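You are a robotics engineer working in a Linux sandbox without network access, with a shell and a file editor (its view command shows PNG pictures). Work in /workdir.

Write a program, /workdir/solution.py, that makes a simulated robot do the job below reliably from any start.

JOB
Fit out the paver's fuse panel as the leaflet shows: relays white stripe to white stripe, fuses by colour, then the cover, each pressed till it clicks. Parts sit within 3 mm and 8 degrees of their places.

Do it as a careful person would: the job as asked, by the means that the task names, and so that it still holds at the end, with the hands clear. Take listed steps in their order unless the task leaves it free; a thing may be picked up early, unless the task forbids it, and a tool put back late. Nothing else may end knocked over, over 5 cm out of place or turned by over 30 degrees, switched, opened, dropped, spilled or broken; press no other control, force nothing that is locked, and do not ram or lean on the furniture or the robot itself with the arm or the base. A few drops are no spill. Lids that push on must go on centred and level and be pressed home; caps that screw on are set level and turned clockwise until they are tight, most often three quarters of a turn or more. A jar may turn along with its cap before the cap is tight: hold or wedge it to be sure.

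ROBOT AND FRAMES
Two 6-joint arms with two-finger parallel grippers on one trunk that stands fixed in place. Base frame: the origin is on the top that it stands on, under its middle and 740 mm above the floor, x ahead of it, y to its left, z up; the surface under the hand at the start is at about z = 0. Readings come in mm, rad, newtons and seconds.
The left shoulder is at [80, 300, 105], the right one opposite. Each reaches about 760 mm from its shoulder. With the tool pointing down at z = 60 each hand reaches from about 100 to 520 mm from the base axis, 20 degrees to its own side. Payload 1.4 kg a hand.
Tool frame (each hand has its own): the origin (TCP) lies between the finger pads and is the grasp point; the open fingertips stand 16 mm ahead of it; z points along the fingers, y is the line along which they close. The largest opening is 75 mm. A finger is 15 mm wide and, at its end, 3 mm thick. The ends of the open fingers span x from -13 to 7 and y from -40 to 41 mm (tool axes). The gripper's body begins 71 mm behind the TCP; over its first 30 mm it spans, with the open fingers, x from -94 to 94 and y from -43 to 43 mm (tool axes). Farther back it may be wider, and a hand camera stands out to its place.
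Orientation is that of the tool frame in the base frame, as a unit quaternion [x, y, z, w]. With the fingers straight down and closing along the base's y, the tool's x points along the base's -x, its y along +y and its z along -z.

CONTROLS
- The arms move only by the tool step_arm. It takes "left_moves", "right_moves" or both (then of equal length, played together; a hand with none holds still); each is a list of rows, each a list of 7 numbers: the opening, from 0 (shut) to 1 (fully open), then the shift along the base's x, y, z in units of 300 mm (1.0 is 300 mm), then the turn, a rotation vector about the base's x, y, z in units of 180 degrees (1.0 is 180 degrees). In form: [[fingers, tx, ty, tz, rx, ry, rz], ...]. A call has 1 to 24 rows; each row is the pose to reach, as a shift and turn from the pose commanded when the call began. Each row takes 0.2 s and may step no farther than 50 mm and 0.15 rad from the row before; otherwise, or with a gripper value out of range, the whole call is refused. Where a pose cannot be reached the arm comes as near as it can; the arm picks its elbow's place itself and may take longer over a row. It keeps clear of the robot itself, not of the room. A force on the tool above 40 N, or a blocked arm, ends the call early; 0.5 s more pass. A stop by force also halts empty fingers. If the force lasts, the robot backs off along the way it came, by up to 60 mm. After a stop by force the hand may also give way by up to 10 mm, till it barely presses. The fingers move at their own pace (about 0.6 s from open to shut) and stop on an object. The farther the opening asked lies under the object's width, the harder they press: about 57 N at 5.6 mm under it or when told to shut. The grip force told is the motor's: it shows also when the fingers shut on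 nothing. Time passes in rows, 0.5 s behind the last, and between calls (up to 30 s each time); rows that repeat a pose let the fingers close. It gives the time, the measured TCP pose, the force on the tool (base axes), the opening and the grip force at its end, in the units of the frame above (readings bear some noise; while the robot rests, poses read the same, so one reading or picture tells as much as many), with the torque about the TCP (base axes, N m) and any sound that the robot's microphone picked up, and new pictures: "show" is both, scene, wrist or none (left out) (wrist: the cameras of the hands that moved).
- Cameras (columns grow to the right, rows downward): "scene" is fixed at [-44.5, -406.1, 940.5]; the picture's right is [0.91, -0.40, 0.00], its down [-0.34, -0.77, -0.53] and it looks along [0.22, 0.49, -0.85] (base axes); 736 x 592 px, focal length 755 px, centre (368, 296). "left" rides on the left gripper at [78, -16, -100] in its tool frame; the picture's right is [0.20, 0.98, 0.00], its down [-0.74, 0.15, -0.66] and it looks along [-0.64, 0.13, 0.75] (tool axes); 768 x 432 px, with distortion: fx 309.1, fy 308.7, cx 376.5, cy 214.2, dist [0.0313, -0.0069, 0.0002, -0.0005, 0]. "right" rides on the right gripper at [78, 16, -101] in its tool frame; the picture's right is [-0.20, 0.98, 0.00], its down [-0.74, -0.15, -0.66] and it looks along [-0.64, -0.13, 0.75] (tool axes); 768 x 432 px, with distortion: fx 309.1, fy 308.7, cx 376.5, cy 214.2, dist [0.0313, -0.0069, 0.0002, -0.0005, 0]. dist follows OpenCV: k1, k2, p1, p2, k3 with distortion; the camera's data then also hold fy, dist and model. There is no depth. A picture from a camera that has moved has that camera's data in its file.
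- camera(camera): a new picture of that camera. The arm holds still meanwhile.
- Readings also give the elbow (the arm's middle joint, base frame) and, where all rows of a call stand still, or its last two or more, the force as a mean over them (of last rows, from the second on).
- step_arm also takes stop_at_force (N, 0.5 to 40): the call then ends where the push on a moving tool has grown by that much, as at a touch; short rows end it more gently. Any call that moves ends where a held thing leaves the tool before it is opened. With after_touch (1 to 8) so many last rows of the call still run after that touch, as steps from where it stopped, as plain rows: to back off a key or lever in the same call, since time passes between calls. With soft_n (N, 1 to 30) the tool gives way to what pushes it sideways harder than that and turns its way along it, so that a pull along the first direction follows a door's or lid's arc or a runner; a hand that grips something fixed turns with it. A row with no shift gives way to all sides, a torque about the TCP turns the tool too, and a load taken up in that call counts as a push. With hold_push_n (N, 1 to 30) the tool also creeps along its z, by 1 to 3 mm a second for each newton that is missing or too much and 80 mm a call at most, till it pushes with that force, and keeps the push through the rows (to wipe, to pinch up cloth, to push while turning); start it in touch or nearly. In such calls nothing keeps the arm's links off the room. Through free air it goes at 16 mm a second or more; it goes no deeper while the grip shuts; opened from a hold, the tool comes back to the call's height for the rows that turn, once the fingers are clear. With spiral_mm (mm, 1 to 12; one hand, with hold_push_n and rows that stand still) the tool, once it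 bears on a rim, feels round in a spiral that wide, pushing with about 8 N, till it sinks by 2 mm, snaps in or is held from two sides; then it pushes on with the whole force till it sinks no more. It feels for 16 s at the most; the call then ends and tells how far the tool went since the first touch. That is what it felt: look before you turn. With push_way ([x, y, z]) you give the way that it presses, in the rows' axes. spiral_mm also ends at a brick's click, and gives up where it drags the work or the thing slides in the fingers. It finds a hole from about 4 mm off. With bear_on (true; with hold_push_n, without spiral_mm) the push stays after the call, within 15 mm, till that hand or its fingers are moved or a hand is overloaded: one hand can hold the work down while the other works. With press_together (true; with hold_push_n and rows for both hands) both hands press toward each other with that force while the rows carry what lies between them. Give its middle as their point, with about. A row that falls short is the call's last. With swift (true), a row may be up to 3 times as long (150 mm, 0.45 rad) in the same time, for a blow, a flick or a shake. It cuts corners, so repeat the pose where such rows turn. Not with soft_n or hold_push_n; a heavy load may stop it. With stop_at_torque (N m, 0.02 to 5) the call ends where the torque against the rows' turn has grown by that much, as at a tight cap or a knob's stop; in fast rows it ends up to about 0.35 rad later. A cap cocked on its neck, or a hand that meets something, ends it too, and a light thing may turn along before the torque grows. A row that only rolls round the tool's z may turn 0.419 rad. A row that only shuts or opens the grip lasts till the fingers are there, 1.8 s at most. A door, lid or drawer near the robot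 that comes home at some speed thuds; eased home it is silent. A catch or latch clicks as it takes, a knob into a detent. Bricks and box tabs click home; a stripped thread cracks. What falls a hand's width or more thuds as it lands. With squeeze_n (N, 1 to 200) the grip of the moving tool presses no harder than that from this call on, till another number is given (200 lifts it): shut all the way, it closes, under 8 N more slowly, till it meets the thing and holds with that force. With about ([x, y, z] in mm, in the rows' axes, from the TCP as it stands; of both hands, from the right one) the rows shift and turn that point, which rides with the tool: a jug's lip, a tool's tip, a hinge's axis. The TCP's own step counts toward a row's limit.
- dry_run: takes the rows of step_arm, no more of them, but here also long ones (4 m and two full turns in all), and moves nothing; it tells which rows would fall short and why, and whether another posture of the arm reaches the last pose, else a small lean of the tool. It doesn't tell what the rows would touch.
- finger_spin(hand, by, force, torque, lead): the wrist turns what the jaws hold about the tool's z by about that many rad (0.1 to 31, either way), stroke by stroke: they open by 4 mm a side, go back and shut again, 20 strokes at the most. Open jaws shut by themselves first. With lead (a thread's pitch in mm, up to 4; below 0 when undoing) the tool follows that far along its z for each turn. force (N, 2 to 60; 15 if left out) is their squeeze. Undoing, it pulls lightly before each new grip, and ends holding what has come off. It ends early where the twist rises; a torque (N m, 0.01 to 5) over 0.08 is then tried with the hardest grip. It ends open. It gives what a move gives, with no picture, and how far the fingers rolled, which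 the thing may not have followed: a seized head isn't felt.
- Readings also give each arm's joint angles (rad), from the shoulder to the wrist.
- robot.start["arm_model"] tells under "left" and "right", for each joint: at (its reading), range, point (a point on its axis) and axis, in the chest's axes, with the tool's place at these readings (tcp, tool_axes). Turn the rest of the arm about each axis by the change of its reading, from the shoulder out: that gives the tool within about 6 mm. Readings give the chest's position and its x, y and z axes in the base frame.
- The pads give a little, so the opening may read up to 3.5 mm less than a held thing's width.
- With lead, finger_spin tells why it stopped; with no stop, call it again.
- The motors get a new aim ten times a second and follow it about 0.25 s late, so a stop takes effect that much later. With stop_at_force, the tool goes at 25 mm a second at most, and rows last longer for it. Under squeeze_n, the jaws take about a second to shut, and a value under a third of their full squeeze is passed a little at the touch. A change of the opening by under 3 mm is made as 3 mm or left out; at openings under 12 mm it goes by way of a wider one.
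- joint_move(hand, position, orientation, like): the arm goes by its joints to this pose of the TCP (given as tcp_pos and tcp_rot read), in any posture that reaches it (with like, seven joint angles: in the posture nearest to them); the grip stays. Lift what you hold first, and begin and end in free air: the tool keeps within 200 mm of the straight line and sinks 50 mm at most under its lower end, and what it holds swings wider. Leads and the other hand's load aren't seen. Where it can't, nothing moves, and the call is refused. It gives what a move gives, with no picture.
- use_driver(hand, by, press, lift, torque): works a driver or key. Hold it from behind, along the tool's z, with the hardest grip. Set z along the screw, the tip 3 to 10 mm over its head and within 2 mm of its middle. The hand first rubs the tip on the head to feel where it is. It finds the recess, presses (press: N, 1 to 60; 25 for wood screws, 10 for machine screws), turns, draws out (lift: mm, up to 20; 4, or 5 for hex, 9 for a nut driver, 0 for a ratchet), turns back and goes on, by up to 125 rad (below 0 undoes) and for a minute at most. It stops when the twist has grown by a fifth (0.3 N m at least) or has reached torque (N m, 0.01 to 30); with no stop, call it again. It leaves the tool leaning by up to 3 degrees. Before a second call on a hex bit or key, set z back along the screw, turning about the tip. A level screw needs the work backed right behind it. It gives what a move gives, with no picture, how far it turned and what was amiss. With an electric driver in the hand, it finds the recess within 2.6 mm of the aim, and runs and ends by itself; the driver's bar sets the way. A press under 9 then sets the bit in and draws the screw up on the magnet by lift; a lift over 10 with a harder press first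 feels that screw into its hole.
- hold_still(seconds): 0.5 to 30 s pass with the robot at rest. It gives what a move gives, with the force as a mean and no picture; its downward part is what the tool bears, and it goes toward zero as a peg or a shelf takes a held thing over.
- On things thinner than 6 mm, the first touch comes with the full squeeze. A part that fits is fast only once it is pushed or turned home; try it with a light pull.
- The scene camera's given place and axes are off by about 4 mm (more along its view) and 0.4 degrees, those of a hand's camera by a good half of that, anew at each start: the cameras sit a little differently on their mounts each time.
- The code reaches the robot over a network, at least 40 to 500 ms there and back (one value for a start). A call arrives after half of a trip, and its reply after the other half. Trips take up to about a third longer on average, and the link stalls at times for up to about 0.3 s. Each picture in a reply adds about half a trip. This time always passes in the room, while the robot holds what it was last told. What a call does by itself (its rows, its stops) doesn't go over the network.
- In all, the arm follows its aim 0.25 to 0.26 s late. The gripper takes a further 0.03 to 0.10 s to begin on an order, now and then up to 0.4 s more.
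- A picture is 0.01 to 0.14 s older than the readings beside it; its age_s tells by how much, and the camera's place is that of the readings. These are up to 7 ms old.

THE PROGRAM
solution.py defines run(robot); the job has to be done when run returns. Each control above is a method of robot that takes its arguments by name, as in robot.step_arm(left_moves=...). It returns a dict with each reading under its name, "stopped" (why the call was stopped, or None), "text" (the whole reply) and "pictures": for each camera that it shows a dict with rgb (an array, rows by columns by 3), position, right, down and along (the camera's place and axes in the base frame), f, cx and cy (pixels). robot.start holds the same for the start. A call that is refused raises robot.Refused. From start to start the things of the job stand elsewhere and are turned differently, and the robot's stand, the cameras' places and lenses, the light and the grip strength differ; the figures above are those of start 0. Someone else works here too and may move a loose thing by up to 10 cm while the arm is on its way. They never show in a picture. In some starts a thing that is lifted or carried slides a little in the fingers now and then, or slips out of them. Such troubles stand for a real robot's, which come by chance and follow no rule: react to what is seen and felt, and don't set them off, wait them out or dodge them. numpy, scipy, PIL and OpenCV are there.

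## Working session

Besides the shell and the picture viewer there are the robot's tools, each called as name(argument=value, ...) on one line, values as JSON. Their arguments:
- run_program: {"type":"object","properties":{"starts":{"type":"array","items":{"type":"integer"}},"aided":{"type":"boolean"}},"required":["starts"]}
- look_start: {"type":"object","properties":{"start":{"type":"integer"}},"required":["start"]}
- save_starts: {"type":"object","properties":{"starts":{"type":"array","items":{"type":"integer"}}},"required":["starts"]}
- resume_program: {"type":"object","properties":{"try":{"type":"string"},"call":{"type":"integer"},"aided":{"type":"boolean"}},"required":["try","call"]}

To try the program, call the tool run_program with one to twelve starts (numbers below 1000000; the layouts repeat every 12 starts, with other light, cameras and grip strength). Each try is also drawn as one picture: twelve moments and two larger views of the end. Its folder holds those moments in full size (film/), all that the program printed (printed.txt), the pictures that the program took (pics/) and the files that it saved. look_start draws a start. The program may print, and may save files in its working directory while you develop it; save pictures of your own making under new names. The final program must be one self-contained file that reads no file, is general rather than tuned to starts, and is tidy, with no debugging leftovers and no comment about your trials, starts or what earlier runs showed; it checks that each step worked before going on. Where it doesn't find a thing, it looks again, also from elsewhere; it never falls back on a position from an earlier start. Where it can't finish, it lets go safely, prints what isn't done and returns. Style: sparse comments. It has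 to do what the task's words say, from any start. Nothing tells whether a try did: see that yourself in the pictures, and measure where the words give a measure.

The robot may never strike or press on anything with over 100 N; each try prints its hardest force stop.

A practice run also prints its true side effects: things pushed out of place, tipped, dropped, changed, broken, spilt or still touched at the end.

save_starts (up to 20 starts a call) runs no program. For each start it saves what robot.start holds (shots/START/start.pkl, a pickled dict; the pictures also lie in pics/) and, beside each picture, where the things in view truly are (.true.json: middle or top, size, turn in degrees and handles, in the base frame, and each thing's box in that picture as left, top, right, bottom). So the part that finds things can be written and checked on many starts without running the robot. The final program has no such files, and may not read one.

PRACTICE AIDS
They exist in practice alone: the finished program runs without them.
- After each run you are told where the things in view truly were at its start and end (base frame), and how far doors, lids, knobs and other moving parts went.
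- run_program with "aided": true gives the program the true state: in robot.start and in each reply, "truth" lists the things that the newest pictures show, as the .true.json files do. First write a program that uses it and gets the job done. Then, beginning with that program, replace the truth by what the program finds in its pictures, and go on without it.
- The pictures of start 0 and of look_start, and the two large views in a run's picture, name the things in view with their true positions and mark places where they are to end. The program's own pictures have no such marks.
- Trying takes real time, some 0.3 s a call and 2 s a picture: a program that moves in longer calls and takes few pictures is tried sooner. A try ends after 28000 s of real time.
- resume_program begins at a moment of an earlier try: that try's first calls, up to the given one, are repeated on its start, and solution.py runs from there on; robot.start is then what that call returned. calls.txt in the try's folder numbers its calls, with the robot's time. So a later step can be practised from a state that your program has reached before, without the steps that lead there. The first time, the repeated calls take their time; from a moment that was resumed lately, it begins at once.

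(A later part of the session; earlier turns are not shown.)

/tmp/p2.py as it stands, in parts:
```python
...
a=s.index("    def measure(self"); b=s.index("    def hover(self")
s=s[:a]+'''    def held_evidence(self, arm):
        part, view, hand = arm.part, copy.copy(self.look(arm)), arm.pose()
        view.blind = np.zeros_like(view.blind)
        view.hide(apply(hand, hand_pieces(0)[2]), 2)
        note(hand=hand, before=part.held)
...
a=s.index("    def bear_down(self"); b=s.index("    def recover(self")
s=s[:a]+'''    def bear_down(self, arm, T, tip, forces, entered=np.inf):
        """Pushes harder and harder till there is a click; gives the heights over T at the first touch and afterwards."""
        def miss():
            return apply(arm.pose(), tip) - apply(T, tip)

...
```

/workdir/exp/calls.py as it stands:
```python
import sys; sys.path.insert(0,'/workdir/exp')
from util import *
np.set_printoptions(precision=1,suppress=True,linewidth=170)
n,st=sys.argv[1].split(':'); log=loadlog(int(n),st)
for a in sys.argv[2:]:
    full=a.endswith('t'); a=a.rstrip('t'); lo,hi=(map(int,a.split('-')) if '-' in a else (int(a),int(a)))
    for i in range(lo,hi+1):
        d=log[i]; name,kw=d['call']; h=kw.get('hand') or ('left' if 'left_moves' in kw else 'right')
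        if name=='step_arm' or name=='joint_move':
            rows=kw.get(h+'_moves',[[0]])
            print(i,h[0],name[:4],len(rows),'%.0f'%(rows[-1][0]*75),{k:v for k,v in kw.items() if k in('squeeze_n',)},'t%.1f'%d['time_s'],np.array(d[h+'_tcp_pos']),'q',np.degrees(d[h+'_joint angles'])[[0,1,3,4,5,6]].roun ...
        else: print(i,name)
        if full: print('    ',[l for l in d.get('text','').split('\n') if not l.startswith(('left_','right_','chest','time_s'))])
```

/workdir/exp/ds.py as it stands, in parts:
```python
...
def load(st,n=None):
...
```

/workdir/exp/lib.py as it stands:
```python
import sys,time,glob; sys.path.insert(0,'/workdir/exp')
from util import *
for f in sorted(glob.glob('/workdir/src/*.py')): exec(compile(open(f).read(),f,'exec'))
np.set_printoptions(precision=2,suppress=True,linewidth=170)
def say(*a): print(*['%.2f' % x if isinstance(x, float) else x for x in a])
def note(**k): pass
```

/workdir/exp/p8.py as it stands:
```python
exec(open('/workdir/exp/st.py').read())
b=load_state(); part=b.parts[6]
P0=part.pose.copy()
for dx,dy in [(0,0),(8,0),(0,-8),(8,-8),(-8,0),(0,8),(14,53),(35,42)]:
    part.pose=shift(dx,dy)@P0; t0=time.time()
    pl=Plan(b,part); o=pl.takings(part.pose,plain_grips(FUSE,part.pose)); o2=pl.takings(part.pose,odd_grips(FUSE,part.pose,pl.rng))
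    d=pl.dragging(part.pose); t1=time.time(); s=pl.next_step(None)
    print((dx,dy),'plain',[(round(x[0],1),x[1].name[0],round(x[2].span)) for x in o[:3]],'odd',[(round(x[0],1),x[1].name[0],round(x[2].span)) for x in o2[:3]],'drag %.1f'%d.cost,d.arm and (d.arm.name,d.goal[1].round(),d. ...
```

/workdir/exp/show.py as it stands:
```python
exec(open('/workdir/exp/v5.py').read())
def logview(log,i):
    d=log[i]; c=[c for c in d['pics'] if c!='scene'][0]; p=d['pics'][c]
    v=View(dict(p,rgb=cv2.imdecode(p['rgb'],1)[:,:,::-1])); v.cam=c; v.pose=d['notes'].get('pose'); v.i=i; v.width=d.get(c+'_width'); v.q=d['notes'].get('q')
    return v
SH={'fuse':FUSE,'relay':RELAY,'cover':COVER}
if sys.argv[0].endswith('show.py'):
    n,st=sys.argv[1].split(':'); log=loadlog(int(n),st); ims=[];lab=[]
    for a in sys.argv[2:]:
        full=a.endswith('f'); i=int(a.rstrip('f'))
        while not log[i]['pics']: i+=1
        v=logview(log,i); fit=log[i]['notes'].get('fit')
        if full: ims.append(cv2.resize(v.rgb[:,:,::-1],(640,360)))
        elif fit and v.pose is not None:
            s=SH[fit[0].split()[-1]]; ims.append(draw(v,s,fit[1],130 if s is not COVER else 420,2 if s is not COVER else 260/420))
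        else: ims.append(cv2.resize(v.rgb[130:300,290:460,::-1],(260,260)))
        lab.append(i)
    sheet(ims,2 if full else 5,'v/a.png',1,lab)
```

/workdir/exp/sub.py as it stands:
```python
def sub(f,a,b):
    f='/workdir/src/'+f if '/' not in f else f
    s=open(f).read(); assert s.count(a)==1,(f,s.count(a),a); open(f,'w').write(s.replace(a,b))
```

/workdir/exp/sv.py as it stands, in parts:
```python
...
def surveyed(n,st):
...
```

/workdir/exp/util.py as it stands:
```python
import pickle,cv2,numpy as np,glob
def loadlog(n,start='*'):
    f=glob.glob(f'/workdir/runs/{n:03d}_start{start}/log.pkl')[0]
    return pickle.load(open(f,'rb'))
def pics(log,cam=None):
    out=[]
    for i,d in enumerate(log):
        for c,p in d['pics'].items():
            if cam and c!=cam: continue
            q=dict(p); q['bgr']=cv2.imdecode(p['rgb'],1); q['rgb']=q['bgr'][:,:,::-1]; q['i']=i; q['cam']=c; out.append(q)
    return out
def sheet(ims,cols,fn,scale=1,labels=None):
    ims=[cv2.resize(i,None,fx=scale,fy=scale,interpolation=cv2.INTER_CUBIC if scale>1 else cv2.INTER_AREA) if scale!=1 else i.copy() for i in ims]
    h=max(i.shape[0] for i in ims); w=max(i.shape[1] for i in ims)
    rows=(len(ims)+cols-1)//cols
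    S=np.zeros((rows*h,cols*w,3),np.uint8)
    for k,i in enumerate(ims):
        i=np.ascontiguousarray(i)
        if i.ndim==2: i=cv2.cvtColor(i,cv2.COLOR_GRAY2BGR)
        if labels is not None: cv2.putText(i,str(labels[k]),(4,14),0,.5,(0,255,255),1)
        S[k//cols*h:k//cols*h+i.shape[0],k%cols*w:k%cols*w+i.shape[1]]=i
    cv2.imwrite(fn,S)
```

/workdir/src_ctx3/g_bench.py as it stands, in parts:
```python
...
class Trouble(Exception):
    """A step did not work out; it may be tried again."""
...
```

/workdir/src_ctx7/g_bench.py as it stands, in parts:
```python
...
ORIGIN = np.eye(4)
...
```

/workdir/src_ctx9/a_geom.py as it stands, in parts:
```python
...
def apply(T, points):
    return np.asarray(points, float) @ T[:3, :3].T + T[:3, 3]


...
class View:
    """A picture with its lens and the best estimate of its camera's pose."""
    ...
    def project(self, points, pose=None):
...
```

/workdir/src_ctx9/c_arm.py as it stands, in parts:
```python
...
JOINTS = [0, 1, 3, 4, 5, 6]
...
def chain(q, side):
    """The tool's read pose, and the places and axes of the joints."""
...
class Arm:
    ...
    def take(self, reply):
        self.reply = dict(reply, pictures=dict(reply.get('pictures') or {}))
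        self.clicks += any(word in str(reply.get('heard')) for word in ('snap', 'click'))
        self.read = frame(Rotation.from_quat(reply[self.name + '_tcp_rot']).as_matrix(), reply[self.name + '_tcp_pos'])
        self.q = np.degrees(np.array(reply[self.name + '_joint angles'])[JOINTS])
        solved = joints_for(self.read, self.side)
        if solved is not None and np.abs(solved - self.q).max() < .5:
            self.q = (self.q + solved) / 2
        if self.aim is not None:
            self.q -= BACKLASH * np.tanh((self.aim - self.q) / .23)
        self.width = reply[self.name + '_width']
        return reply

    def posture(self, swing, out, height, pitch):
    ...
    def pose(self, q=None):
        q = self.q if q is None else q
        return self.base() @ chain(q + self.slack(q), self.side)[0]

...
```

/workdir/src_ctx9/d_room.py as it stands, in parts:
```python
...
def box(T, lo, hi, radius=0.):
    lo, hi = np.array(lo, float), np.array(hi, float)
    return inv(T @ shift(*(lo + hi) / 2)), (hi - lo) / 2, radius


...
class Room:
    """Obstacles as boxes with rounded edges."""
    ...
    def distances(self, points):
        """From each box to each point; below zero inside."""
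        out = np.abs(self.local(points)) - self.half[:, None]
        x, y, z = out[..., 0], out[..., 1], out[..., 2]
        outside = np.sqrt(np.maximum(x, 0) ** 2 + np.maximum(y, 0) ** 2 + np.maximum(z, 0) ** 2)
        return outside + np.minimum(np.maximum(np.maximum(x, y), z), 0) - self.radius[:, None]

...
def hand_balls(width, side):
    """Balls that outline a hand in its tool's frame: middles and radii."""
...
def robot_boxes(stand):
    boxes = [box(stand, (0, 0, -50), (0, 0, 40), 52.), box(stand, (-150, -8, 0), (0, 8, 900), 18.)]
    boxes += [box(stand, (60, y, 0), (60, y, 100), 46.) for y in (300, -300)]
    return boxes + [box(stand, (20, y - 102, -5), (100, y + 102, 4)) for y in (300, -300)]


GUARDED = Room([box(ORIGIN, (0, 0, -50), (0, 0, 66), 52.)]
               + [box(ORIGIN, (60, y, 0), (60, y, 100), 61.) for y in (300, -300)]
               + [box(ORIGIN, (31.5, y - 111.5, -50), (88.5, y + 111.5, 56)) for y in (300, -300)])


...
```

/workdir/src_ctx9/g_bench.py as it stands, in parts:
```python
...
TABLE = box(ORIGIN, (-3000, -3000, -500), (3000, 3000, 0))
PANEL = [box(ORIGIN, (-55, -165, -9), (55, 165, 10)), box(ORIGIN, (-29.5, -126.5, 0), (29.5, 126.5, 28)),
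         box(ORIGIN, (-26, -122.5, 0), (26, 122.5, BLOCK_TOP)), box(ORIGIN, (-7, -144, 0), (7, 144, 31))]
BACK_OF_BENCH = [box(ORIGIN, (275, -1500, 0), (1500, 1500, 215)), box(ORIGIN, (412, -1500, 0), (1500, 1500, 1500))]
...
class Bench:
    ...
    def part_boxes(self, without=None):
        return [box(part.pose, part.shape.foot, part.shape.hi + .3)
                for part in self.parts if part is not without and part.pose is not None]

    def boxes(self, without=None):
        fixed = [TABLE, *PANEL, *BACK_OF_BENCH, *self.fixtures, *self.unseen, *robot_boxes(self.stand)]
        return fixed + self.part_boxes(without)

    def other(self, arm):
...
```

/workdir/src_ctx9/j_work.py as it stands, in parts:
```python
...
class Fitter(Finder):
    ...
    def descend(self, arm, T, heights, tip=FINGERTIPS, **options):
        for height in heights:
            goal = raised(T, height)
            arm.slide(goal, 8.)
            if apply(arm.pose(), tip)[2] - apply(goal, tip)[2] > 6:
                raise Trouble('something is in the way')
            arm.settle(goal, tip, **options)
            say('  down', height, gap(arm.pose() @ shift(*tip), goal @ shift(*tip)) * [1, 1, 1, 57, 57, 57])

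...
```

```bash
cd /workdir; python exp/calls.py 21:60 364-371; echo; python exp/calls.py 21:62 300-307; echo; python exp/calls.py 21:64 605-614; echo;  python exp/calls.py 21:66 403-407; echo; python exp/calls.py 21:67 169-175; echo; python exp/calls.py 21:69 355-360; echo;  python exp/calls.py 21:65 168-176;  python exp/calls.py 21:67 290-297
```

```text
364 l step 21 46 {} t673.6 [ 324.2 -115.8   72.7] q [ 58.  52.  41.  76.  80. -45.] F [-8.5 13.9 -4.6] w 46.0 0.1  
365 l join 1 0 {} t674.6 [ 324.1 -115.6   72.7] q [ 58.  52.  41.  76.  80. -44.] F [-8.9 13.4 -5.1] w 46.0 0.0  
366 l step 1 46 {} t675.6 [ 324.1 -115.7   72.7] q [ 58.  52.  41.  76.  80. -44.] F [-8.2 13.7 -4.7] w 46.0 0.0  
367 l step 4 46 {} t677.6 [ 326.2 -112.    42.4] q [ 57.  52.  48.  70.  79. -44.] F [  8.9 -12.5   1.8] w 46.0 0.1  
368 l step 2 46 {} t678.8 [ 327.8 -112.3   47.3] q [ 57.  51.  47.  71.  80. -44.] F [-0.9  0.  -5.2] w 46.0 0.1  
369 l step 2 46 {} t680.0 [ 327.  -113.5   57. ] q [ 57.  50.  48.  70.  79. -45.] F [ 4.8 -8.2  1.9] w 46.0 0.0  
370 l step 4 46 {} t681.7 [ 325.8 -115.3   43.4] q [ 58.  50.  51.  67.  80. -45.] F [ 0.2 -0.3  3. ] w 46.0 0.1  
371 l step 6 46 {} t683.7 [ 329.7 -113.1   94.2] q [ 57.  52.  36.  79.  80. -45.] F [-8.4 13.1 -6. ] w 46.0 0.0  

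300 l join 1 0 {} t546.3 [143.5  61.2  91. ] q [ 76. -40. 149.  22. 102.  17.] F [-2.3  1.1  3.3] w 27.1 58.2  
301 l step 1 0 {} t547.2 [143.6  61.3  90.9] q [ 76. -40. 149.  22. 102.  17.] F [-2.6  1.   3.5] w 27.1 58.3  
302 dry_run
303 l step 5 0 {} t549.5 [140.7  62.4  64.7] q [ 77. -38. 154.  17. 103.  17.] F [ 1.9  4.1 13. ] w 27.1 57.6  
304 dry_run
305 l step 2 0 {} t550.9 [139.2  61.2  65.3] q [ 77. -38. 154.  17. 103.  17.] F [ 1.7  1.6 19.8] w 27.1 58.2  
306 dry_run
307 l step 3 0 {} t552.5 [137.8  61.5  62.7] q [ 77. -37. 154.  17. 103.  17.] F [ 2.7  4.1 28.3] w 27.1 57.6  

605 l step 1 46 {} t1016.6 [45.8 93.1 74.2] q [101. -51. 154.  32. 105.  23.] F [ 2.  -2.9  3.1] w 46.1 0.1  
606 dry_run
607 l step 4 46 {} t1018.7 [46.1 98.4 50.6] q [100. -49. 158.  30. 104.  23.] F [-0.9  5.8  8.3] w 46.1 0.0  
608 dry_run
609 l step 2 46 {} t1020.1 [46.3 97.8 54.4] q [100. -51. 158.  30. 104.  23.] F [-1.7 -0.9 10. ] w 46.1 0.0  
610 dry_run
611 l step 2 46 {} t1021.6 [46.3 98.5 51.8] q [100. -50. 158.  30. 104.  23.] F [ 0.   7.1 15.9] w 46.1 0.0  
612 dry_run
613 l step 3 46 {} t1023.2 [45.8 98.6 51.3] q [100. -50. 158.  30. 104.  23.] F [-0.3  8.4 25.2] w 46.1 0.1  
614 dry_run

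403 r join 1 0 {} t555.5 [215.2 275.6  81. ] q [ 72.  43.  65.  25.  79. -11.] F [-1.4 -5.4  1.3] w 45.1 0.0  
404 r step 1 45 {} t556.3 [215.1 275.6  80.9] q [ 72.  43.  65.  25.  79. -11.] F [-1.3 -5.7  0.6] w 45.1 0.0  
405 dry_run
406 r step 5 45 {} t558.1 [214.2 271.4  60.4] q [ 73.  43.  69.  21.  79. -10.] F [-0.2 -0.5  3.7] w 45.1 0.0  
407 r step 6 45 {} t560.0 [215.1 272.   98.7] q [ 72.  43.  61.  31.  79. -10.] F [ 0.5 -1.  -5.2] w 45.1 0.1  

169 r step 1 45 {} t321.4 [130.9  80.6  80.9] q [ 58.  22. 105.  50.  48.  89.] F [ 0.2 -1.9  2.8] w 44.5 0.1  
170 r step 4 45 {} t323.1 [134.6  79.6  61.8] q [ 57.  25. 106.  47.  48.  87.] F [-2.5 -1.1  3.3] w 44.5 0.0  
171 r step 2 45 {} t324.1 [135.8  81.   60.9] q [ 57.  25. 105.  48.  49.  87.] F [-7.1 -6.2 -0.1] w 44.5 0.1  
172 r step 3 45 {} t325.4 [134.9  81.4  49.7] q [ 57.  26. 107.  45.  48.  86.] F [0.  0.6 2.8] w 44.5 0.1  
173 r step 3 45 {} t326.8 [135.2  82.3  44.8] q [ 57.  27. 107.  43.  48.  87.] F [1.2 1.1 8.2] w 44.5 0.0  
174 r step 6 45 {} t328.6 [136.9  82.   87.9] q [ 57.  23. 102.  53.  48.  87.] F [-0.3  0.7 -3.4] w 44.5 0.1  
175 dry_run

355 r step 1 34 {} t611.3 [ 248.5 -110.8   68.4] q [ 55.  11. 107.  76. 120.  99.] F [ 2.4 -0.5  2.3] w 34.0 0.0  
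356 r step 4 34 {} t613.0 [ 246.8 -109.8   48. ] q [ 55.  12. 111.  71. 120.  99.] F [ 0.6 -1.1  3.5] w 34.0 0.1  
357 r step 2 34 {} t614.1 [ 248.3 -109.1   47.9] q [ 55.  12. 111.  71. 120.  99.] F [ 0.4 -0.2  1.9] w 34.0 0.0  
358 r step 3 34 {} t615.3 [ 249.3 -111.5   36.1] q [ 55.  12. 113.  68. 120.  99.] F [-1.3  0.9  3.6] w 34.0 0.1  
359 r step 3 34 {} t616.6 [ 248.4 -111.5   29.1] q [ 55.  13. 114.  67. 120.  99.] F [-1.9  3.   9.2] w 33.8 0.0  
360 r step 6 34 {} t618.4 [ 249.6 -109.8   73. ] q [ 55.  10. 106.  77. 120.  98.] F [ 0.3  0.9 -4.9] w 34.0 0.0  

168 r step 5 0 {} t304.8 [336.9 -75.5  65.6] q [39. 25. 87. 64. 90. -4.] F [ 1.7 -0.5  3.7] w 27.0 59.2  
169 r step 4 0 {} t306.4 [336.4 -75.1  64.4] q [39. 25. 87. 63. 90. -4.] F [ 0.5 -1.   7.2] w 27.0 58.8  
170 r step 4 0 {} t307.9 [336.6 -75.5  60.8] q [39. 25. 88. 63. 89. -4.] F [ 1.5  1.7 14.4] w 27.0 58.5  
171 r step 4 0 {} t309.4 [336.7 -75.   58.5] q [39. 25. 88. 62. 89. -4.] F [ 3.   1.8 19.5] w 27.0 59.0  
172 r step 4 0 {} t310.8 [336.5 -74.7  57.5] q [39. 25. 88. 62. 89. -4.] F [ 2.   1.3 24.4] w 27.0 59.0  
173 r step 4 0 {} t312.3 [335.2 -75.6  55.8] q [39. 25. 89. 62. 89. -4.] F [ 1.   0.4 26.7] w 27.0 58.6  
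174 r step 4 0 {} t313.7 [337.  -75.6  57. ] q [39. 25. 88. 62. 90. -4.] F [1.  1.8 4.3] w 27.0 58.6 snap stopped in row 4 (right hand): the force on the tool passed its limit at 40 N (the readings are from after the stop); the commanded pose is now the measured one
175 r step 4 0 {} t315.1 [336.7 -75.1  56.7] q [39. 25. 88. 62. 90. -4.] F [4.  2.8 7.3] w 27.0 58.8  
176 r step 4 35 {'squeeze_n': 200} t317.2 [336.5 -74.7  57.6] q [39. 25. 88. 62. 89. -4.] F [-0.4 -0.5  0.2] w 35.1 0.0  
290 l step 4 0 {} t480.3 [334.3 110.9  62.7] q [ 40.  20.  95.  65.  89. -54.] F [-0.5  0.5  6.6] w 27.2 56.7  
291 l step 4 0 {} t481.8 [334.2 110.6  60.9] q [ 40.  20.  96.  65.  89. -54.] F [ 1.7 -2.7 15.3] w 27.2 57.0  
292 l step 4 0 {} t483.3 [333.5 110.1  59.4] q [ 40.  20.  96.  64.  89. -54.] F [ 2.4 -1.7 20.5] w 27.2 57.0  
293 l step 4 0 {} t484.8 [332.9 109.9  58. ] q [ 40.  20.  96.  64.  89. -54.] F [ 1.2 -0.1 23.3] w 27.2 56.7  
294 l step 4 0 {} t486.3 [331.9 111.3  55.9] q [ 40.  20.  96.  64.  89. -54.] F [ 0.6 -1.9 26.9] w 27.2 56.8  
295 l step 4 0 {} t487.8 [334.3 110.4  55.6] q [ 40.  20.  96.  63.  89. -54.] F [ 0.5 -1.6  3.1] w 27.2 57.2 snap stopped in row 4 (left hand): the force on the tool passed its limit at 40 N (the readings are from after the stop); the commanded pose is now the measured one
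296 l step 4 0 {} t489.2 [334.1 110.4  55.5] q [ 40.  20.  96.  63.  89. -54.] F [-0.4 -0.5  6.8] w 27.2 57.2  
297 l step 4 35 {'squeeze_n': 200} t490.9 [332.1 110.7  53. ] q [ 40.  21.  96.  64.  88. -54.] F [ 0.2 -0.8  5.5] w 35.0 0.1  
```

```bash
cd /workdir; cat > exp/p9.py <<'EOF'
exec(open("/workdir/exp/sv.py").read())
for st,calls in ((62,(301,303,305,307)),(64,(605,607,609,611,613))):
    b,things,W=surveyed(21,st); log=loadlog(21,st)
    arm=b.arms[0]
    for i in calls:
        d=log[i]; q=np.degrees(d['left_joint angles'])[JOINTS]; w=d['left_width']
        balls=hand_balls(round(w),1); T=chain(q,1)[0]
        out=[]
        for name,P in (('read',T),('true',W@arm.pose(q))):
            D=GUARDED.distances(apply(P,balls[:,:3]))-balls[:,3]; k,j=np.unravel_index(D.argmin(),D.shape)
            out.append('%s %.1f box%d ball%s at %s'%(name,D.min(),k,balls[j],apply(P,balls[j,:3]).round()))
        print(st,i,d['left_force'],*out)
EOF
export OMP_NUM_THREADS=1 OPENBLAS_NUM_THREADS=1; python exp/p9.py
cat > exp/p10.py <<'EOF'
exec(open('/workdir/exp/lib.py').read())
rows=[]
for f in sorted(glob.glob('/workdir/runs/02[013]_start*/log.pkl')):
    log=pickle.load(open(f,'rb'))
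    for i,d in enumerate(log):
        if d['call'][0]=='step_arm' and 'left_force' in d:
            h='left' if 'left_moves' in d['call'][1] else 'right'; s=1 if h=='left' else -1
            q=np.degrees(d[h+'_joint angles'])[JOINTS]
            balls=hand_balls(round(d[h+'_width']),s); T=chain(q,s)[0]
            D=GUARDED.distances(apply(T,balls[:,:3]))-balls[:,3]; k,j=np.unravel_index(D.argmin(),D.shape)
            if D.min()<8 or q[2]>152: print(f[14:25],i,h[0],q.round(),np.array(d[h+'_force']),'%.1f box%d'%(D.min(),k),balls[j])
EOF
python exp/p10.py | awk '{print}' | tail -70
```

```text
62 301 [-2.6, 1.0, 3.5] read 31.7 box3 ball[  78.  -16. -100.   22.] at [ 59. 157.  99.] true 18.5 box3 ball[  78.  -16. -100.   22.] at [ 71. 166.  90.]
62 303 [1.9, 4.1, 13.0] read 13.6 box3 ball[  78.  -16. -100.   22.] at [ 56. 158.  75.] true 0.4 box3 ball[  78.  -16. -100.   22.] at [ 69. 168.  65.]
62 305 [1.7, 1.6, 19.8] read 13.9 box3 ball[  78.  -16. -100.   22.] at [ 56. 158.  75.] true 0.8 box3 ball[  78.  -16. -100.   22.] at [ 69. 168.  65.]
62 307 [2.7, 4.1, 28.3] read 12.5 box3 ball[  78.  -16. -100.   22.] at [ 55. 159.  73.] true -0.5 box3 ball[  78.  -16. -100.   22.] at [ 68. 168.  64.]
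64 605 [2.0, -2.9, 3.1] read 21.6 box0 ball[ -9. -26.  16.   0.] at [25. 69. 73.] true 8.9 box3 ball[  78.  -16. -100.   22.] at [ 16. 215.  83.]
64 607 [-0.9, 5.8, 8.3] read 13.8 box3 ball[  78.  -16. -100.   22.] at [ -1. 215.  71.] true -5.8 box3 ball[  78.  -16. -100.   22.] at [ 18. 220.  65.]
64 609 [-1.7, -0.9, 10.0] read 14.5 box3 ball[  78.  -16. -100.   22.] at [ -1. 215.  72.] true -5.0 box3 ball[  78.  -16. -100.   22.] at [ 18. 220.  66.]
64 611 [0.0, 7.1, 15.9] read 13.9 box3 ball[  78.  -16. -100.   22.] at [ -1. 216.  71.] true -5.6 box3 ball[  78.  -16. -100.   22.] at [ 18. 221.  65.]
64 613 [-0.3, 8.4, 25.2] read 13.9 box3 ball[  78.  -16. -100.   22.] at [ -1. 216.  71.] true -5.7 box3 ball[  78.  -16. -100.   22.] at [ 17. 221.  64.]
021_start65 328 r [ 43. -34. 156.  18. 116.  32.] [-1.5  1.4  4.1] 32.9 box4 [  78.   16. -100.   22.]
021_start65 330 r [ 43. -32. 158.  14. 116.  32.] [-2.7  1.8  3.5] 32.0 box4 [  78.   16. -100.   22.]
021_start65 332 r [ 43. -32. 158.  13. 116.  32.] [-0.7  0.2  2.1] 33.7 box4 [  78.   16. -100.   22.]
021_start65 333 r [ 43. -32. 158.  13. 116.  32.] [0.4 1.5 4. ] 34.2 box4 [  78.   16. -100.   22.]
021_start65 345 r [-16.  -7. 152.  27.  44.  99.] [0.1 1.5 4.4] 73.1 box2 [-78. -46. -84.  18.]
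021_start65 347 r [-16.  -7. 152.  27.  44.  99.] [-4.1  1.6 -1.2] 74.6 box2 [-78. -46. -84.  18.]
021_start65 349 r [-16.  -6. 153.  25.  43.  99.] [0.1 1.3 6.1] 74.9 box2 [-78. -46. -84.  18.]
021_start65 350 r [-16.  -6. 153.  25.  43.  99.] [ 1.6  0.6 -0.5] 75.0 box2 [-78. -46. -84.  18.]
021_start66 100 l [ 86.   2. 132.  76. 109. -29.] [ 1.3 -0.5  3.2] 7.1 box3 [-40.28 -29.02 -18.     0.  ]
021_start66 102 l [ 86.   2. 132.  76. 109. -29.] [ 0.3 -0.4  2.5] 7.2 box3 [-40.28 -29.02 -18.     0.  ]
021_start66 104 l [ 87.   4. 135.  72. 109. -30.] [ 1.4 -0.3  3.2] 3.6 box3 [-29.5  -32.94 -32.     0.  ]
021_start66 106 l [ 87.   3. 135.  72. 109. -30.] [ 0.2 -4.7 -1.7] 5.1 box3 [-29.5  -32.94 -32.     0.  ]
021_start66 108 l [ 87.   5. 136.  68. 109. -30.] [1.7 1.  3.2] 1.5 box3 [-29.5  -32.94 -32.     0.  ]
021_start66 110 l [ 87.   5. 136.  68. 109. -30.] [1.8 4.7 0.4] 3.8 box3 [-29.5  -32.94 -32.     0.  ]
021_start66 147 l [ 73.  -6. 140.  63. 101. -33.] [-1.4  0.   3.2] 7.9 box3 [-29.5  -38.94 -32.     0.  ]
021_start66 185 l [-70. -26. 152.   5.  92.  -1.] [-1.3  0.2  3.2] 31.5 box3 [  78.  -16. -100.   22.]
021_start66 187 l [-70. -26. 152.   4.  92.  -1.] [-1.3 -0.6  2.9] 34.6 box3 [  78.  -16. -100.   22.]
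021_start66 189 l [-70. -24. 154.   1.  92.  -1.] [-0.5  0.   3.6] 32.0 box3 [  78.  -16. -100.   22.]
021_start66 191 l [-70. -24. 154.   0.  92.  -1.] [2.  4.2 0.2] 35.1 box3 [  78.  -16. -100.   22.]
021_start66 193 l [-69. -23. 155.  -2.  92.  -1.] [-0.9 -0.7  5.5] 35.9 box3 [  78.  -16. -100.   22.]
021_start66 194 l [-69. -23. 155.  -2.  92.  -1.] [-0.1 -0.9  0.7] 36.0 box3 [  78.  -16. -100.   22.]
021_start66 237 l [ 81. -48. 151.  46. 126.  47.] [ 0.7 -1.9  3.7] 7.8 box3 [  78.  -16. -100.   22.]
021_start66 239 l [ 83. -46. 155.  44. 127.  49.] [2.5 0.8 3.8] -10.2 box3 [  78.  -16. -100.   22.]
021_start66 301 l [ 68. -29. 152.  38. 132.  62.] [0.1 0.  3.5] 26.7 box3 [  78.  -16. -100.   22.]
021_start66 305 l [ 69. -27. 154.  35. 132.  62.] [1.6 0.7 3.1] 26.8 box3 [  78.  -16. -100.   22.]
021_start66 307 l [ 69. -28. 154.  34. 132.  63.] [ 0.5 -2.8  0.6] 28.9 box3 [  78.  -16. -100.   22.]
021_start66 308 l [ 69. -29. 154.  34. 132.  63.] [ 1.5 -2.6  0.9] 30.2 box3 [  78.  -16. -100.   22.]
021_start66 556 l [ 14. -18. 153.  -9. 102.   8.] [1.  1.5 4.7] 119.8 box1 [  78.  -16. -100.   22.]
021_start66 558 l [ 14. -18. 153. -10. 101.   8.] [-1.2  1.3  2.7] 121.8 box1 [  78.  -16. -100.   22.]
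021_start66 559 l [ 14. -18. 153. -10. 101.   8.] [-2.   1.1  2. ] 122.7 box1 [  78.  -16. -100.   22.]
021_start66 759 l [ 14. -19. 153.  -8. 102.   8.] [-0.8  1.   4.6] 117.4 box1 [  78.  -16. -100.   22.]
021_start66 761 l [ 14. -19. 153.  -9. 102.   8.] [0.  0.9 1.3] 119.2 box1 [  78.  -16. -100.   22.]
021_start66 762 l [ 14. -19. 153. -10. 102.   8.] [-0.1 -0.2  1.9] 122.1 box1 [  78.  -16. -100.   22.]
021_start67 242 l [-74.   4. 142.  59.  53.  53.] [-1.4  1.   2.8] 7.4 box3 [-78.  46. -84.  18.]
021_start67 244 l [-74.   5. 142.  58.  53.  53.] [-0.7  0.7  3.8] 7.3 box3 [-78.  46. -84.  18.]
021_start67 351 l [ 54. -22. 153.   7.  86.  -6.] [1.3 0.6 4.7] 34.4 box3 [  78.  -16. -100.   22.]
021_start67 353 l [ 54. -22. 153.   6.  87.  -6.] [ 3.1 -2.9 -0.1] 34.9 box3 [  78.  -16. -100.   22.]
021_start67 355 l [ 54. -20. 155.   2.  87.  -6.] [1.9 1.3 4.9] 33.7 box3 [  78.  -16. -100.   22.]
021_start67 357 l [ 54. -21. 155.   2.  87.  -6.] [ 4.7 -2.  -0.4] 34.4 box3 [  78.  -16. -100.   22.]
021_start67 358 l [ 54. -21. 155.   2.  87.  -6.] [ 3.5 -3.4 -0.8] 34.5 box3 [  78.  -16. -100.   22.]
021_start67 542 r [ 86. -10. 138.  50.  88. -84.] [-0.1 -1.3  3.3] 4.4 box0 [-78. -46. -84.  18.]
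021_start67 544 r [ 86. -11. 138.  50.  89. -85.] [0.5 5.4 0.1] 5.8 box0 [-78. -46. -84.  18.]
021_start67 545 r [ 86. -11. 138.  50.  89. -85.] [1.3 5.2 0.9] 5.6 box0 [-78. -46. -84.  18.]
021_start67 664 r [ 81.  18. 104.  55.  89.  23.] [1.  0.3 4.3] 6.3 box0 [  6.    39.44 -32.     0.  ]
021_start67 666 r [ 81.  19. 106.  52.  89.  23.] [ 0.1 -0.4  3. ] 3.7 box0 [  6.    43.36 -46.     0.  ]
021_start67 668 r [ 81.  20. 105.  53.  89.  23.] [-0.8 -7.3 -1.4] 5.7 box0 [  6.    43.36 -46.     0.  ]
021_start67 669 r [ 81.  20. 105.  53.  89.  23.] [-0.3 -8.2 -0.4] 6.3 box0 [  78.   16. -100.   22.]
021_start68 300 l [ 53. -23. 153.   7.  84.  -5.] [0.6 1.9 3.7] 31.0 box3 [  78.  -16. -100.   22.]
021_start68 302 l [ 53. -24. 153.   6.  84.  -6.] [ 4.6 -2.8  2.1] 31.8 box3 [  78.  -16. -100.   22.]
021_start68 304 l [ 53. -21. 156.   3.  84.  -6.] [-2.2  2.6  7.6] 29.6 box3 [  78.  -16. -100.   22.]
021_start68 306 l [ 53. -21. 156.   1.  84.  -5.] [ 5.  -2.8  0.5] 33.1 box3 [  78.  -16. -100.   22.]
021_start68 308 l [ 53. -22. 156.   1.  84.  -5.] [ 3.5 -3.5 -2.1] 33.2 box3 [  78.  -16. -100.   22.]
021_start68 310 l [ 53. -21. 156.   2.  84.  -6.] [-0.1  0.8  2.5] 31.2 box3 [  78.  -16. -100.   22.]
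021_start68 311 l [ 53. -21. 156.   2.  84.  -6.] [2.3 1.6 4. ] 30.9 box3 [  78.  -16. -100.   22.]
021_start69 144 l [ 12. -23. 153.   6.  79. -12.] [-1.3  3.5  4.6] 71.1 box1 [  78.  -16. -100.   22.]
021_start69 146 l [ 12. -23. 153.   6.  79. -12.] [0.  1.5 2.9] 74.2 box1 [  78.  -16. -100.   22.]
021_start69 148 l [ 12. -23. 153.   4.  79. -12.] [-0.7  0.5  4.6] 75.2 box1 [  78.  -16. -100.   22.]
021_start69 149 l [ 12. -23. 153.   4.  79. -12.] [-0.9  0.9  5. ] 74.3 box1 [  78.  -16. -100.   22.]
021_start69 621 r [ 84. -27. 148.  30.  79. -17.] [ 1.4 -2.1  3.9] 3.1 box4 [  78.   16. -100.   22.]
021_start69 700 r [ 85. -16. 140.  36.  77. -28.] [-0.1 -1.   3.6] 5.2 box0 [-53.16  23.   -32.     0.  ]
021_start69 702 r [ 85. -17. 140.  36.  77. -28.] [0.2 5.8 1.5] 6.4 box0 [-53.16  23.   -32.     0.  ]
021_start69 704 r [ 85. -15. 142.  34.  77. -28.] [ 0.2 -2.7  3.5] 2.8 box0 [-66.04  23.   -46.     0.  ]
021_start69 706 r [ 85. -15. 142.  34.  78. -28.] [ 2.  -1.2  3.5] 2.7 box0 [-66.04  23.   -46.     0.  ]
021_start69 708 r [ 85. -16. 142.  32.  78. -27.] [2.5 4.5 0.1] 0.1 box0 [-53.16  39.44 -32.     0.  ]
021_start69 710 r [ 85. -15. 142.  33.  78. -28.] [ 0.5 -2.1  0.8] 2.4 box0 [-53.16  23.   -32.     0.  ]
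021_start69 711 r [ 85. -15. 142.  33.  78. -28.] [-0.7 -3.8  2. ] 2.4 box0 [-53.16  30.44 -32.     0.  ]
023_start26 114 l [ 86.  15. 116.   9.  61. -22.] [-0.2 -9.7  1.3] 6.7 box0 [  78.  -16. -100.   22.]
023_start38 108 l [ 87.  23. 104.  12.  62. -22.] [ 0.4 -1.7  2.8] 7.5 box4 [-5.75  9.16 -6.    0.  ]
023_start62 114 l [ 85.  14. 118.   5.  60. -22.] [-0.7 -9.1  0.9] 7.1 box0 [  78.  -16. -100.   22.]
023_start74 114 l [ 85.  14. 119.   5.  59. -26.] [ 0.  -8.6  0.7] 6.6 box0 [-11. -46. -84.  18.]
```

```bash
cd /workdir; cat > exp/p11.py <<'EOF'
exec(open('/workdir/exp/lib.py').read())
import re
rows=[]
for f in sorted(glob.glob('/workdir/runs/02[013]_start*/log.pkl')):
    log=pickle.load(open(f,'rb'))
    for l in open(f.replace('log.pkl','say.txt')):
        m=re.match(r'\[(\d+)\]\s+down (\S+) \[(.*)\]',l)
        if m:
            i=int(m.group(1)); 
            while log[i]['call'][0]!='step_arm': i-=1
            d=log[i]; h='left' if 'left_moves' in d['call'][1] else 'right'
            rows.append((d[h+'_force'][2],float(m.group(2)),float(m.group(3).split()[2]),f[14:25],i,d[h+'_force']))
F=np.array([r[0] for r in rows]); print(len(F),np.percentile(F,[1,50,90,99,99.7]))
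for r in sorted(rows,key=lambda r:-r[0])[:25]: print(r)
EOF
python exp/p11.py
```

```text
2672 [-4.7   2.7   4.    4.8   7.19]
(19.8, 16.0, 1.07, '021_start62', 305, [1.7, 1.6, 19.8])
(17.7, 0.0, 1.44, '021_start67', 608, [-0.5, -3.0, 17.7])
(15.9, 26.0, 1.57, '021_start64', 611, [0.0, 7.1, 15.9])
(14.6, 0.0, 2.49, '020_start52', 526, [2.9, -0.4, 14.6])
(9.9, 16.0, 5.8, '020_start51', 148, [0.2, 0.6, 9.9])
(9.0, 0.0, 2.29, '020_start54', 431, [-2.3, 0.9, 9.0])
(9.0, 0.0, -0.83, '020_start57', 694, [0.4, -2.7, 9.0])
(7.7, 0.0, -1.06, '020_start57', 797, [-0.2, 2.5, 7.7])
(7.2, 4.0, 1.56, '020_start52', 440, [1.7, 1.7, 7.2])
(6.6, 0.0, 1.74, '020_start52', 501, [-2.7, 4.7, 6.6])
(6.5, 0.0, 2.51, '020_start52', 158, [-3.3, 0.3, 6.5])
(6.2, 0.0, -1.44, '021_start65', 473, [2.3, 1.5, 6.2])
(5.8, 0.0, -0.67, '020_start57', 775, [-0.8, -0.5, 5.8])
(5.7, 0.0, -0.82, '020_start56', 441, [-2.8, -1.4, 5.7])
(5.4, 12.0, 0.39, '021_start68', 442, [0.9, 0.0, 5.4])
(5.3, 12.0, -0.51, '021_start60', 510, [1.5, -0.3, 5.3])
(5.3, 0.0, -0.63, '021_start63', 532, [-0.9, -2.1, 5.3])
(5.2, 0.0, 0.65, '020_start57', 383, [-3.2, -4.8, 5.2])
(5.2, 0.0, -0.91, '021_start68', 704, [1.6, -5.8, 5.2])
(5.1, 12.0, -0.39, '020_start52', 532, [-1.2, -2.3, 5.1])
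(5.1, 0.0, 0.03, '020_start59', 633, [0.2, -0.8, 5.1])
(5.1, 26.0, 1.22, '021_start63', 572, [1.8, -0.3, 5.1])
(5.0, 13.0, -0.6, '021_start62', 132, [1.0, 1.6, 5.0])
(4.9, 12.0, -0.11, '020_start52', 680, [-0.1, -1.1, 4.9])
(4.9, 0.0, -1.23, '021_start60', 396, [-0.7, -1.4, 4.9])
```

```bash
cd /workdir; python - <<'EOF'
exec(open('/workdir/exp/sub.py').read())
sub('d_room.py','''GUARDED = Room([box(ORIGIN, (0, 0, -50), (0, 0, 66), 52.)]
               + [box(ORIGIN, (60, y, 0), (60, y, 100), 61.) for y in (300, -300)]
               + [box(ORIGIN, (31.5, y - 111.5, -50), (88.5, y + 111.5, 56)) for y in (300, -300)])
''','''def robot_bounds(stand):
    """The room round its trunk and feet that the robot keeps its hands out of."""
    return ([box(stand, (0, 0, -50), (0, 0, 66), 52.)]
            + [box(stand, (60, y, 0), (60, y, 100), 61.) for y in (300, -300)]
            + [box(stand, (31.5, y - 111.5, -50), (88.5, y + 111.5, 56)) for y in (300, -300)])


GUARDED = Room(robot_bounds(ORIGIN))
''')
sub('g_bench.py','''        fixed = [TABLE, *PANEL, *BACK_OF_BENCH, *self.fixtures, *self.unseen, *robot_boxes(self.stand)]
        return fixed + self.part_boxes(without)
''','''        fixed = [TABLE, *PANEL, *BACK_OF_BENCH, *self.fixtures, *self.unseen]
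        return fixed + robot_boxes(self.stand) + robot_bounds(self.stand) + self.part_boxes(without)
''')
sub('c_arm.py','''        self.width = reply[self.name + '_width']
        return reply
''','''        self.width, self.force = reply[self.name + '_width'], reply[self.name + '_force']
''')
sub('j_work.py','''            if apply(arm.pose(), tip)[2] - apply(goal, tip)[2] > 6:
                raise Trouble('something is in the way')
''','''            short, push = apply(arm.pose(), tip)[2] - apply(goal, tip)[2], arm.force[2]
            if short > 12 or (short > 6 and push > 7) or (height > 5 and push > 12):
                raise Trouble('something is in the way')
''')
EOF
grep -n "\.take(" src/*.py; export OMP_NUM_THREADS=1 OPENBLAS_NUM_THREADS=1; time python exp/p8.py
```

```text
src/c_arm.py:85:        self.take(robot.start)
src/c_arm.py:173:        self.take(self.call('joint_move', hand=self.name, position=T[:3, 3].tolist(),
src/c_arm.py:208:            self.take(reply)
(0, 0) plain [] odd [] drag 1.3 ('left', array([14., 53.,  0.]), array([ 88.,  26.,  98.,  22.,  57., -42.]), 12) -> drag 1.6 8s
(8, 0) plain [] odd [] drag 2.1 ('left', array([ 0., 55.,  0.]), array([ 85.,  29.,  95.,  29.,  48., -63.]), 8) -> drag 2.7 8s
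(0, -8) plain [] odd [] drag inf None -> None inf 7s
(8, -8) plain [] odd [] drag inf None -> None inf 7s
(-8, 0) plain [] odd [] drag 1.3 ('left', array([14., 53.,  0.]), array([ 89.,  34.,  82.,  49.,  53., -94.]), 13) -> drag 1.5 7s
(0, 8) plain [] odd [] drag 0.8 ('left', array([14., 53.,  0.]), array([ 88.,  27.,  95.,  29.,  56., -52.]), 17) -> drag 0.9 8s
(14, 53) plain [(np.float64(0.9), 'r', 29), (np.float64(0.9), 'r', 29), (np.float64(1.2), 'r', 29)] odd [(np.float64(0.9), 'r', 29), (np.float64(0.9), 'r', 29), (np.float64(1.0), 'r', 29)] drag 0.0 ('right', array([-55.,   0.,   0.]), array([109., -21., 145.,  57.,  90., -89.]), 26) -> take 3.1 1s
(35, 42) plain [(np.float64(0.8), 'r', 29), (np.float64(1.0), 'r', 29), (np.float64(1.0), 'r', 29)] odd [(np.float64(0.8), 'r', 29), (np.float64(0.9), 'r', 29), (np.float64(1.0), 'r', 29)] drag 0.0 ('right', array([-53.,  14.,   0.]), array([ 71., -16., 142.,  56.,  88.,  56.]), 25) -> take 3.2 1s
real	1m48.242s
user	1m48.199s
sys	0m0.028s
```

```bash
cd /workdir; cat > exp/m1.py <<'EOF'
exec(open('/workdir/exp/show.py').read().split("if sys.argv[0]")[0])
cands=[]
for f in sorted(glob.glob('/workdir/runs/02[13]_start*/log.pkl')):
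    log=pickle.load(open(f,'rb'))
    for i,d in enumerate(log):
        for c,p in d['pics'].items():
            if c=='scene': continue
            R=np.array([p['right'],p['down'],p['along']]); 
            n=0
            for P in ([0,0,60],[-40,0,150],[-80,0,250],[-120,0,350]):
                X=R@(np.array(P)-p['position'])
                if X[2]>50 and abs(X[0]/X[2])<1.15 and abs(X[1]/X[2])<.66: n+=1
            if n>=2: cands.append((n,f,i,c,p))
print(len(cands)); cands.sort(key=lambda c:-c[0])
ims=[];lab=[]
for n,f,i,c,p in cands[:6]:
    v=View(dict(p,rgb=cv2.imdecode(p['rgb'],1)[:,:,::-1])); im=v.rgb[:,:,::-1].copy()
    for x in (0,-50,-100,-150):
        for z in range(0,501,50):
            u=v.project(np.array([x,0.,z])); cv2.circle(im,tuple(int(a) for a in u),2,(0,0,255) if x==0 else (0,255,0),-1)
    ims.append(im); lab.append(f[14:25]+' %d %s'%(i,np.round(p['position'])))
sheet(ims,2,'v/a.png',1,lab)
EOF
python exp/m1.py
```

```text
59
```

View /workdir/v/a.png

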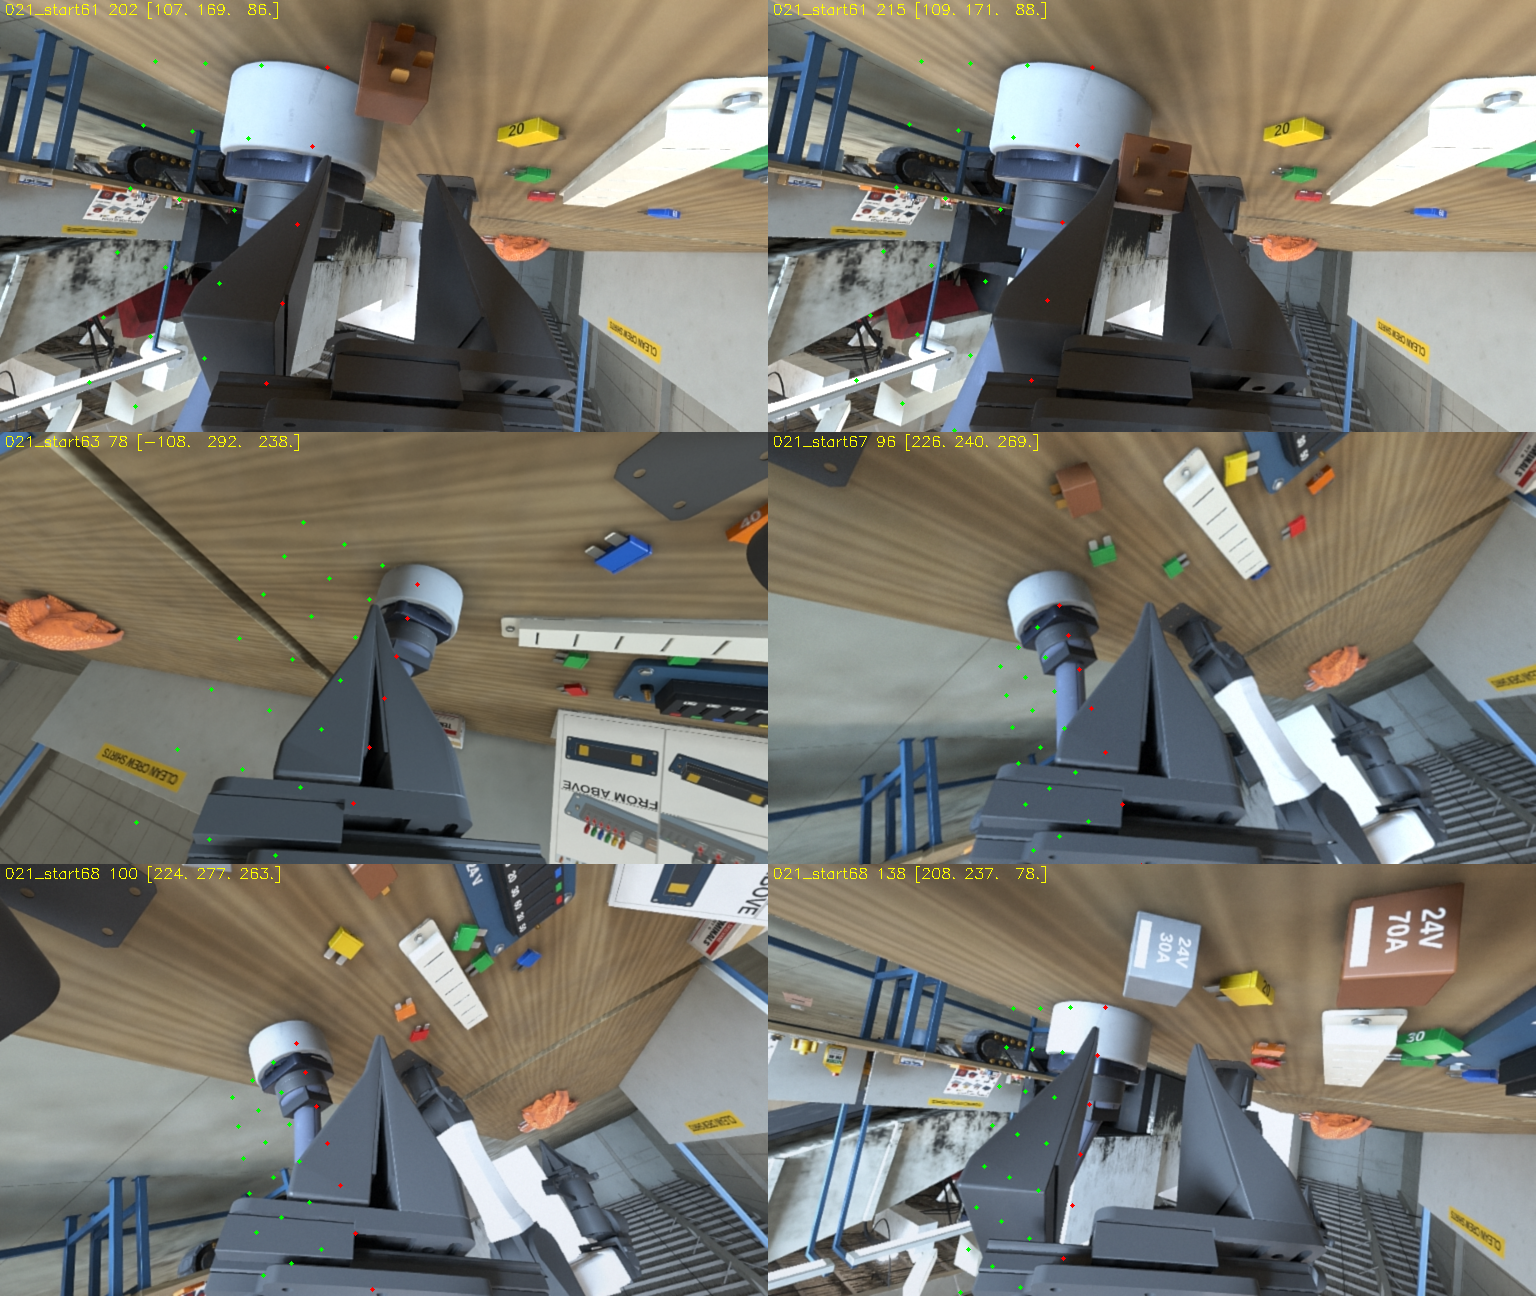

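```bash
cd /workdir; cat > exp/m2.py <<'EOF'
exec(open('/workdir/exp/lib.py').read())
ims=[];lab=[]
for s in range(12):
    st=pickle.load(open(f'shots/{s}/start.pkl','rb')); v=View(st['pictures']['scene']); im=v.rgb[:,:,::-1].copy()
    for z in range(100,601,50):
        for x,c in ((0,(0,0,255)),(-(z-100)*np.tan(np.radians(7)),(0,255,0))):
            u=v.project(np.array([x,0.,z])); cv2.circle(im,tuple(int(a) for a in u),4,c,-1)
    ims.append(im); lab.append('%d %s'%(s,np.round(v.pose[:3,3])))
sheet(ims[:6],3,'v/a.png',.65,lab)
EOF
python exp/m2.py
```

```text
(no output)
```

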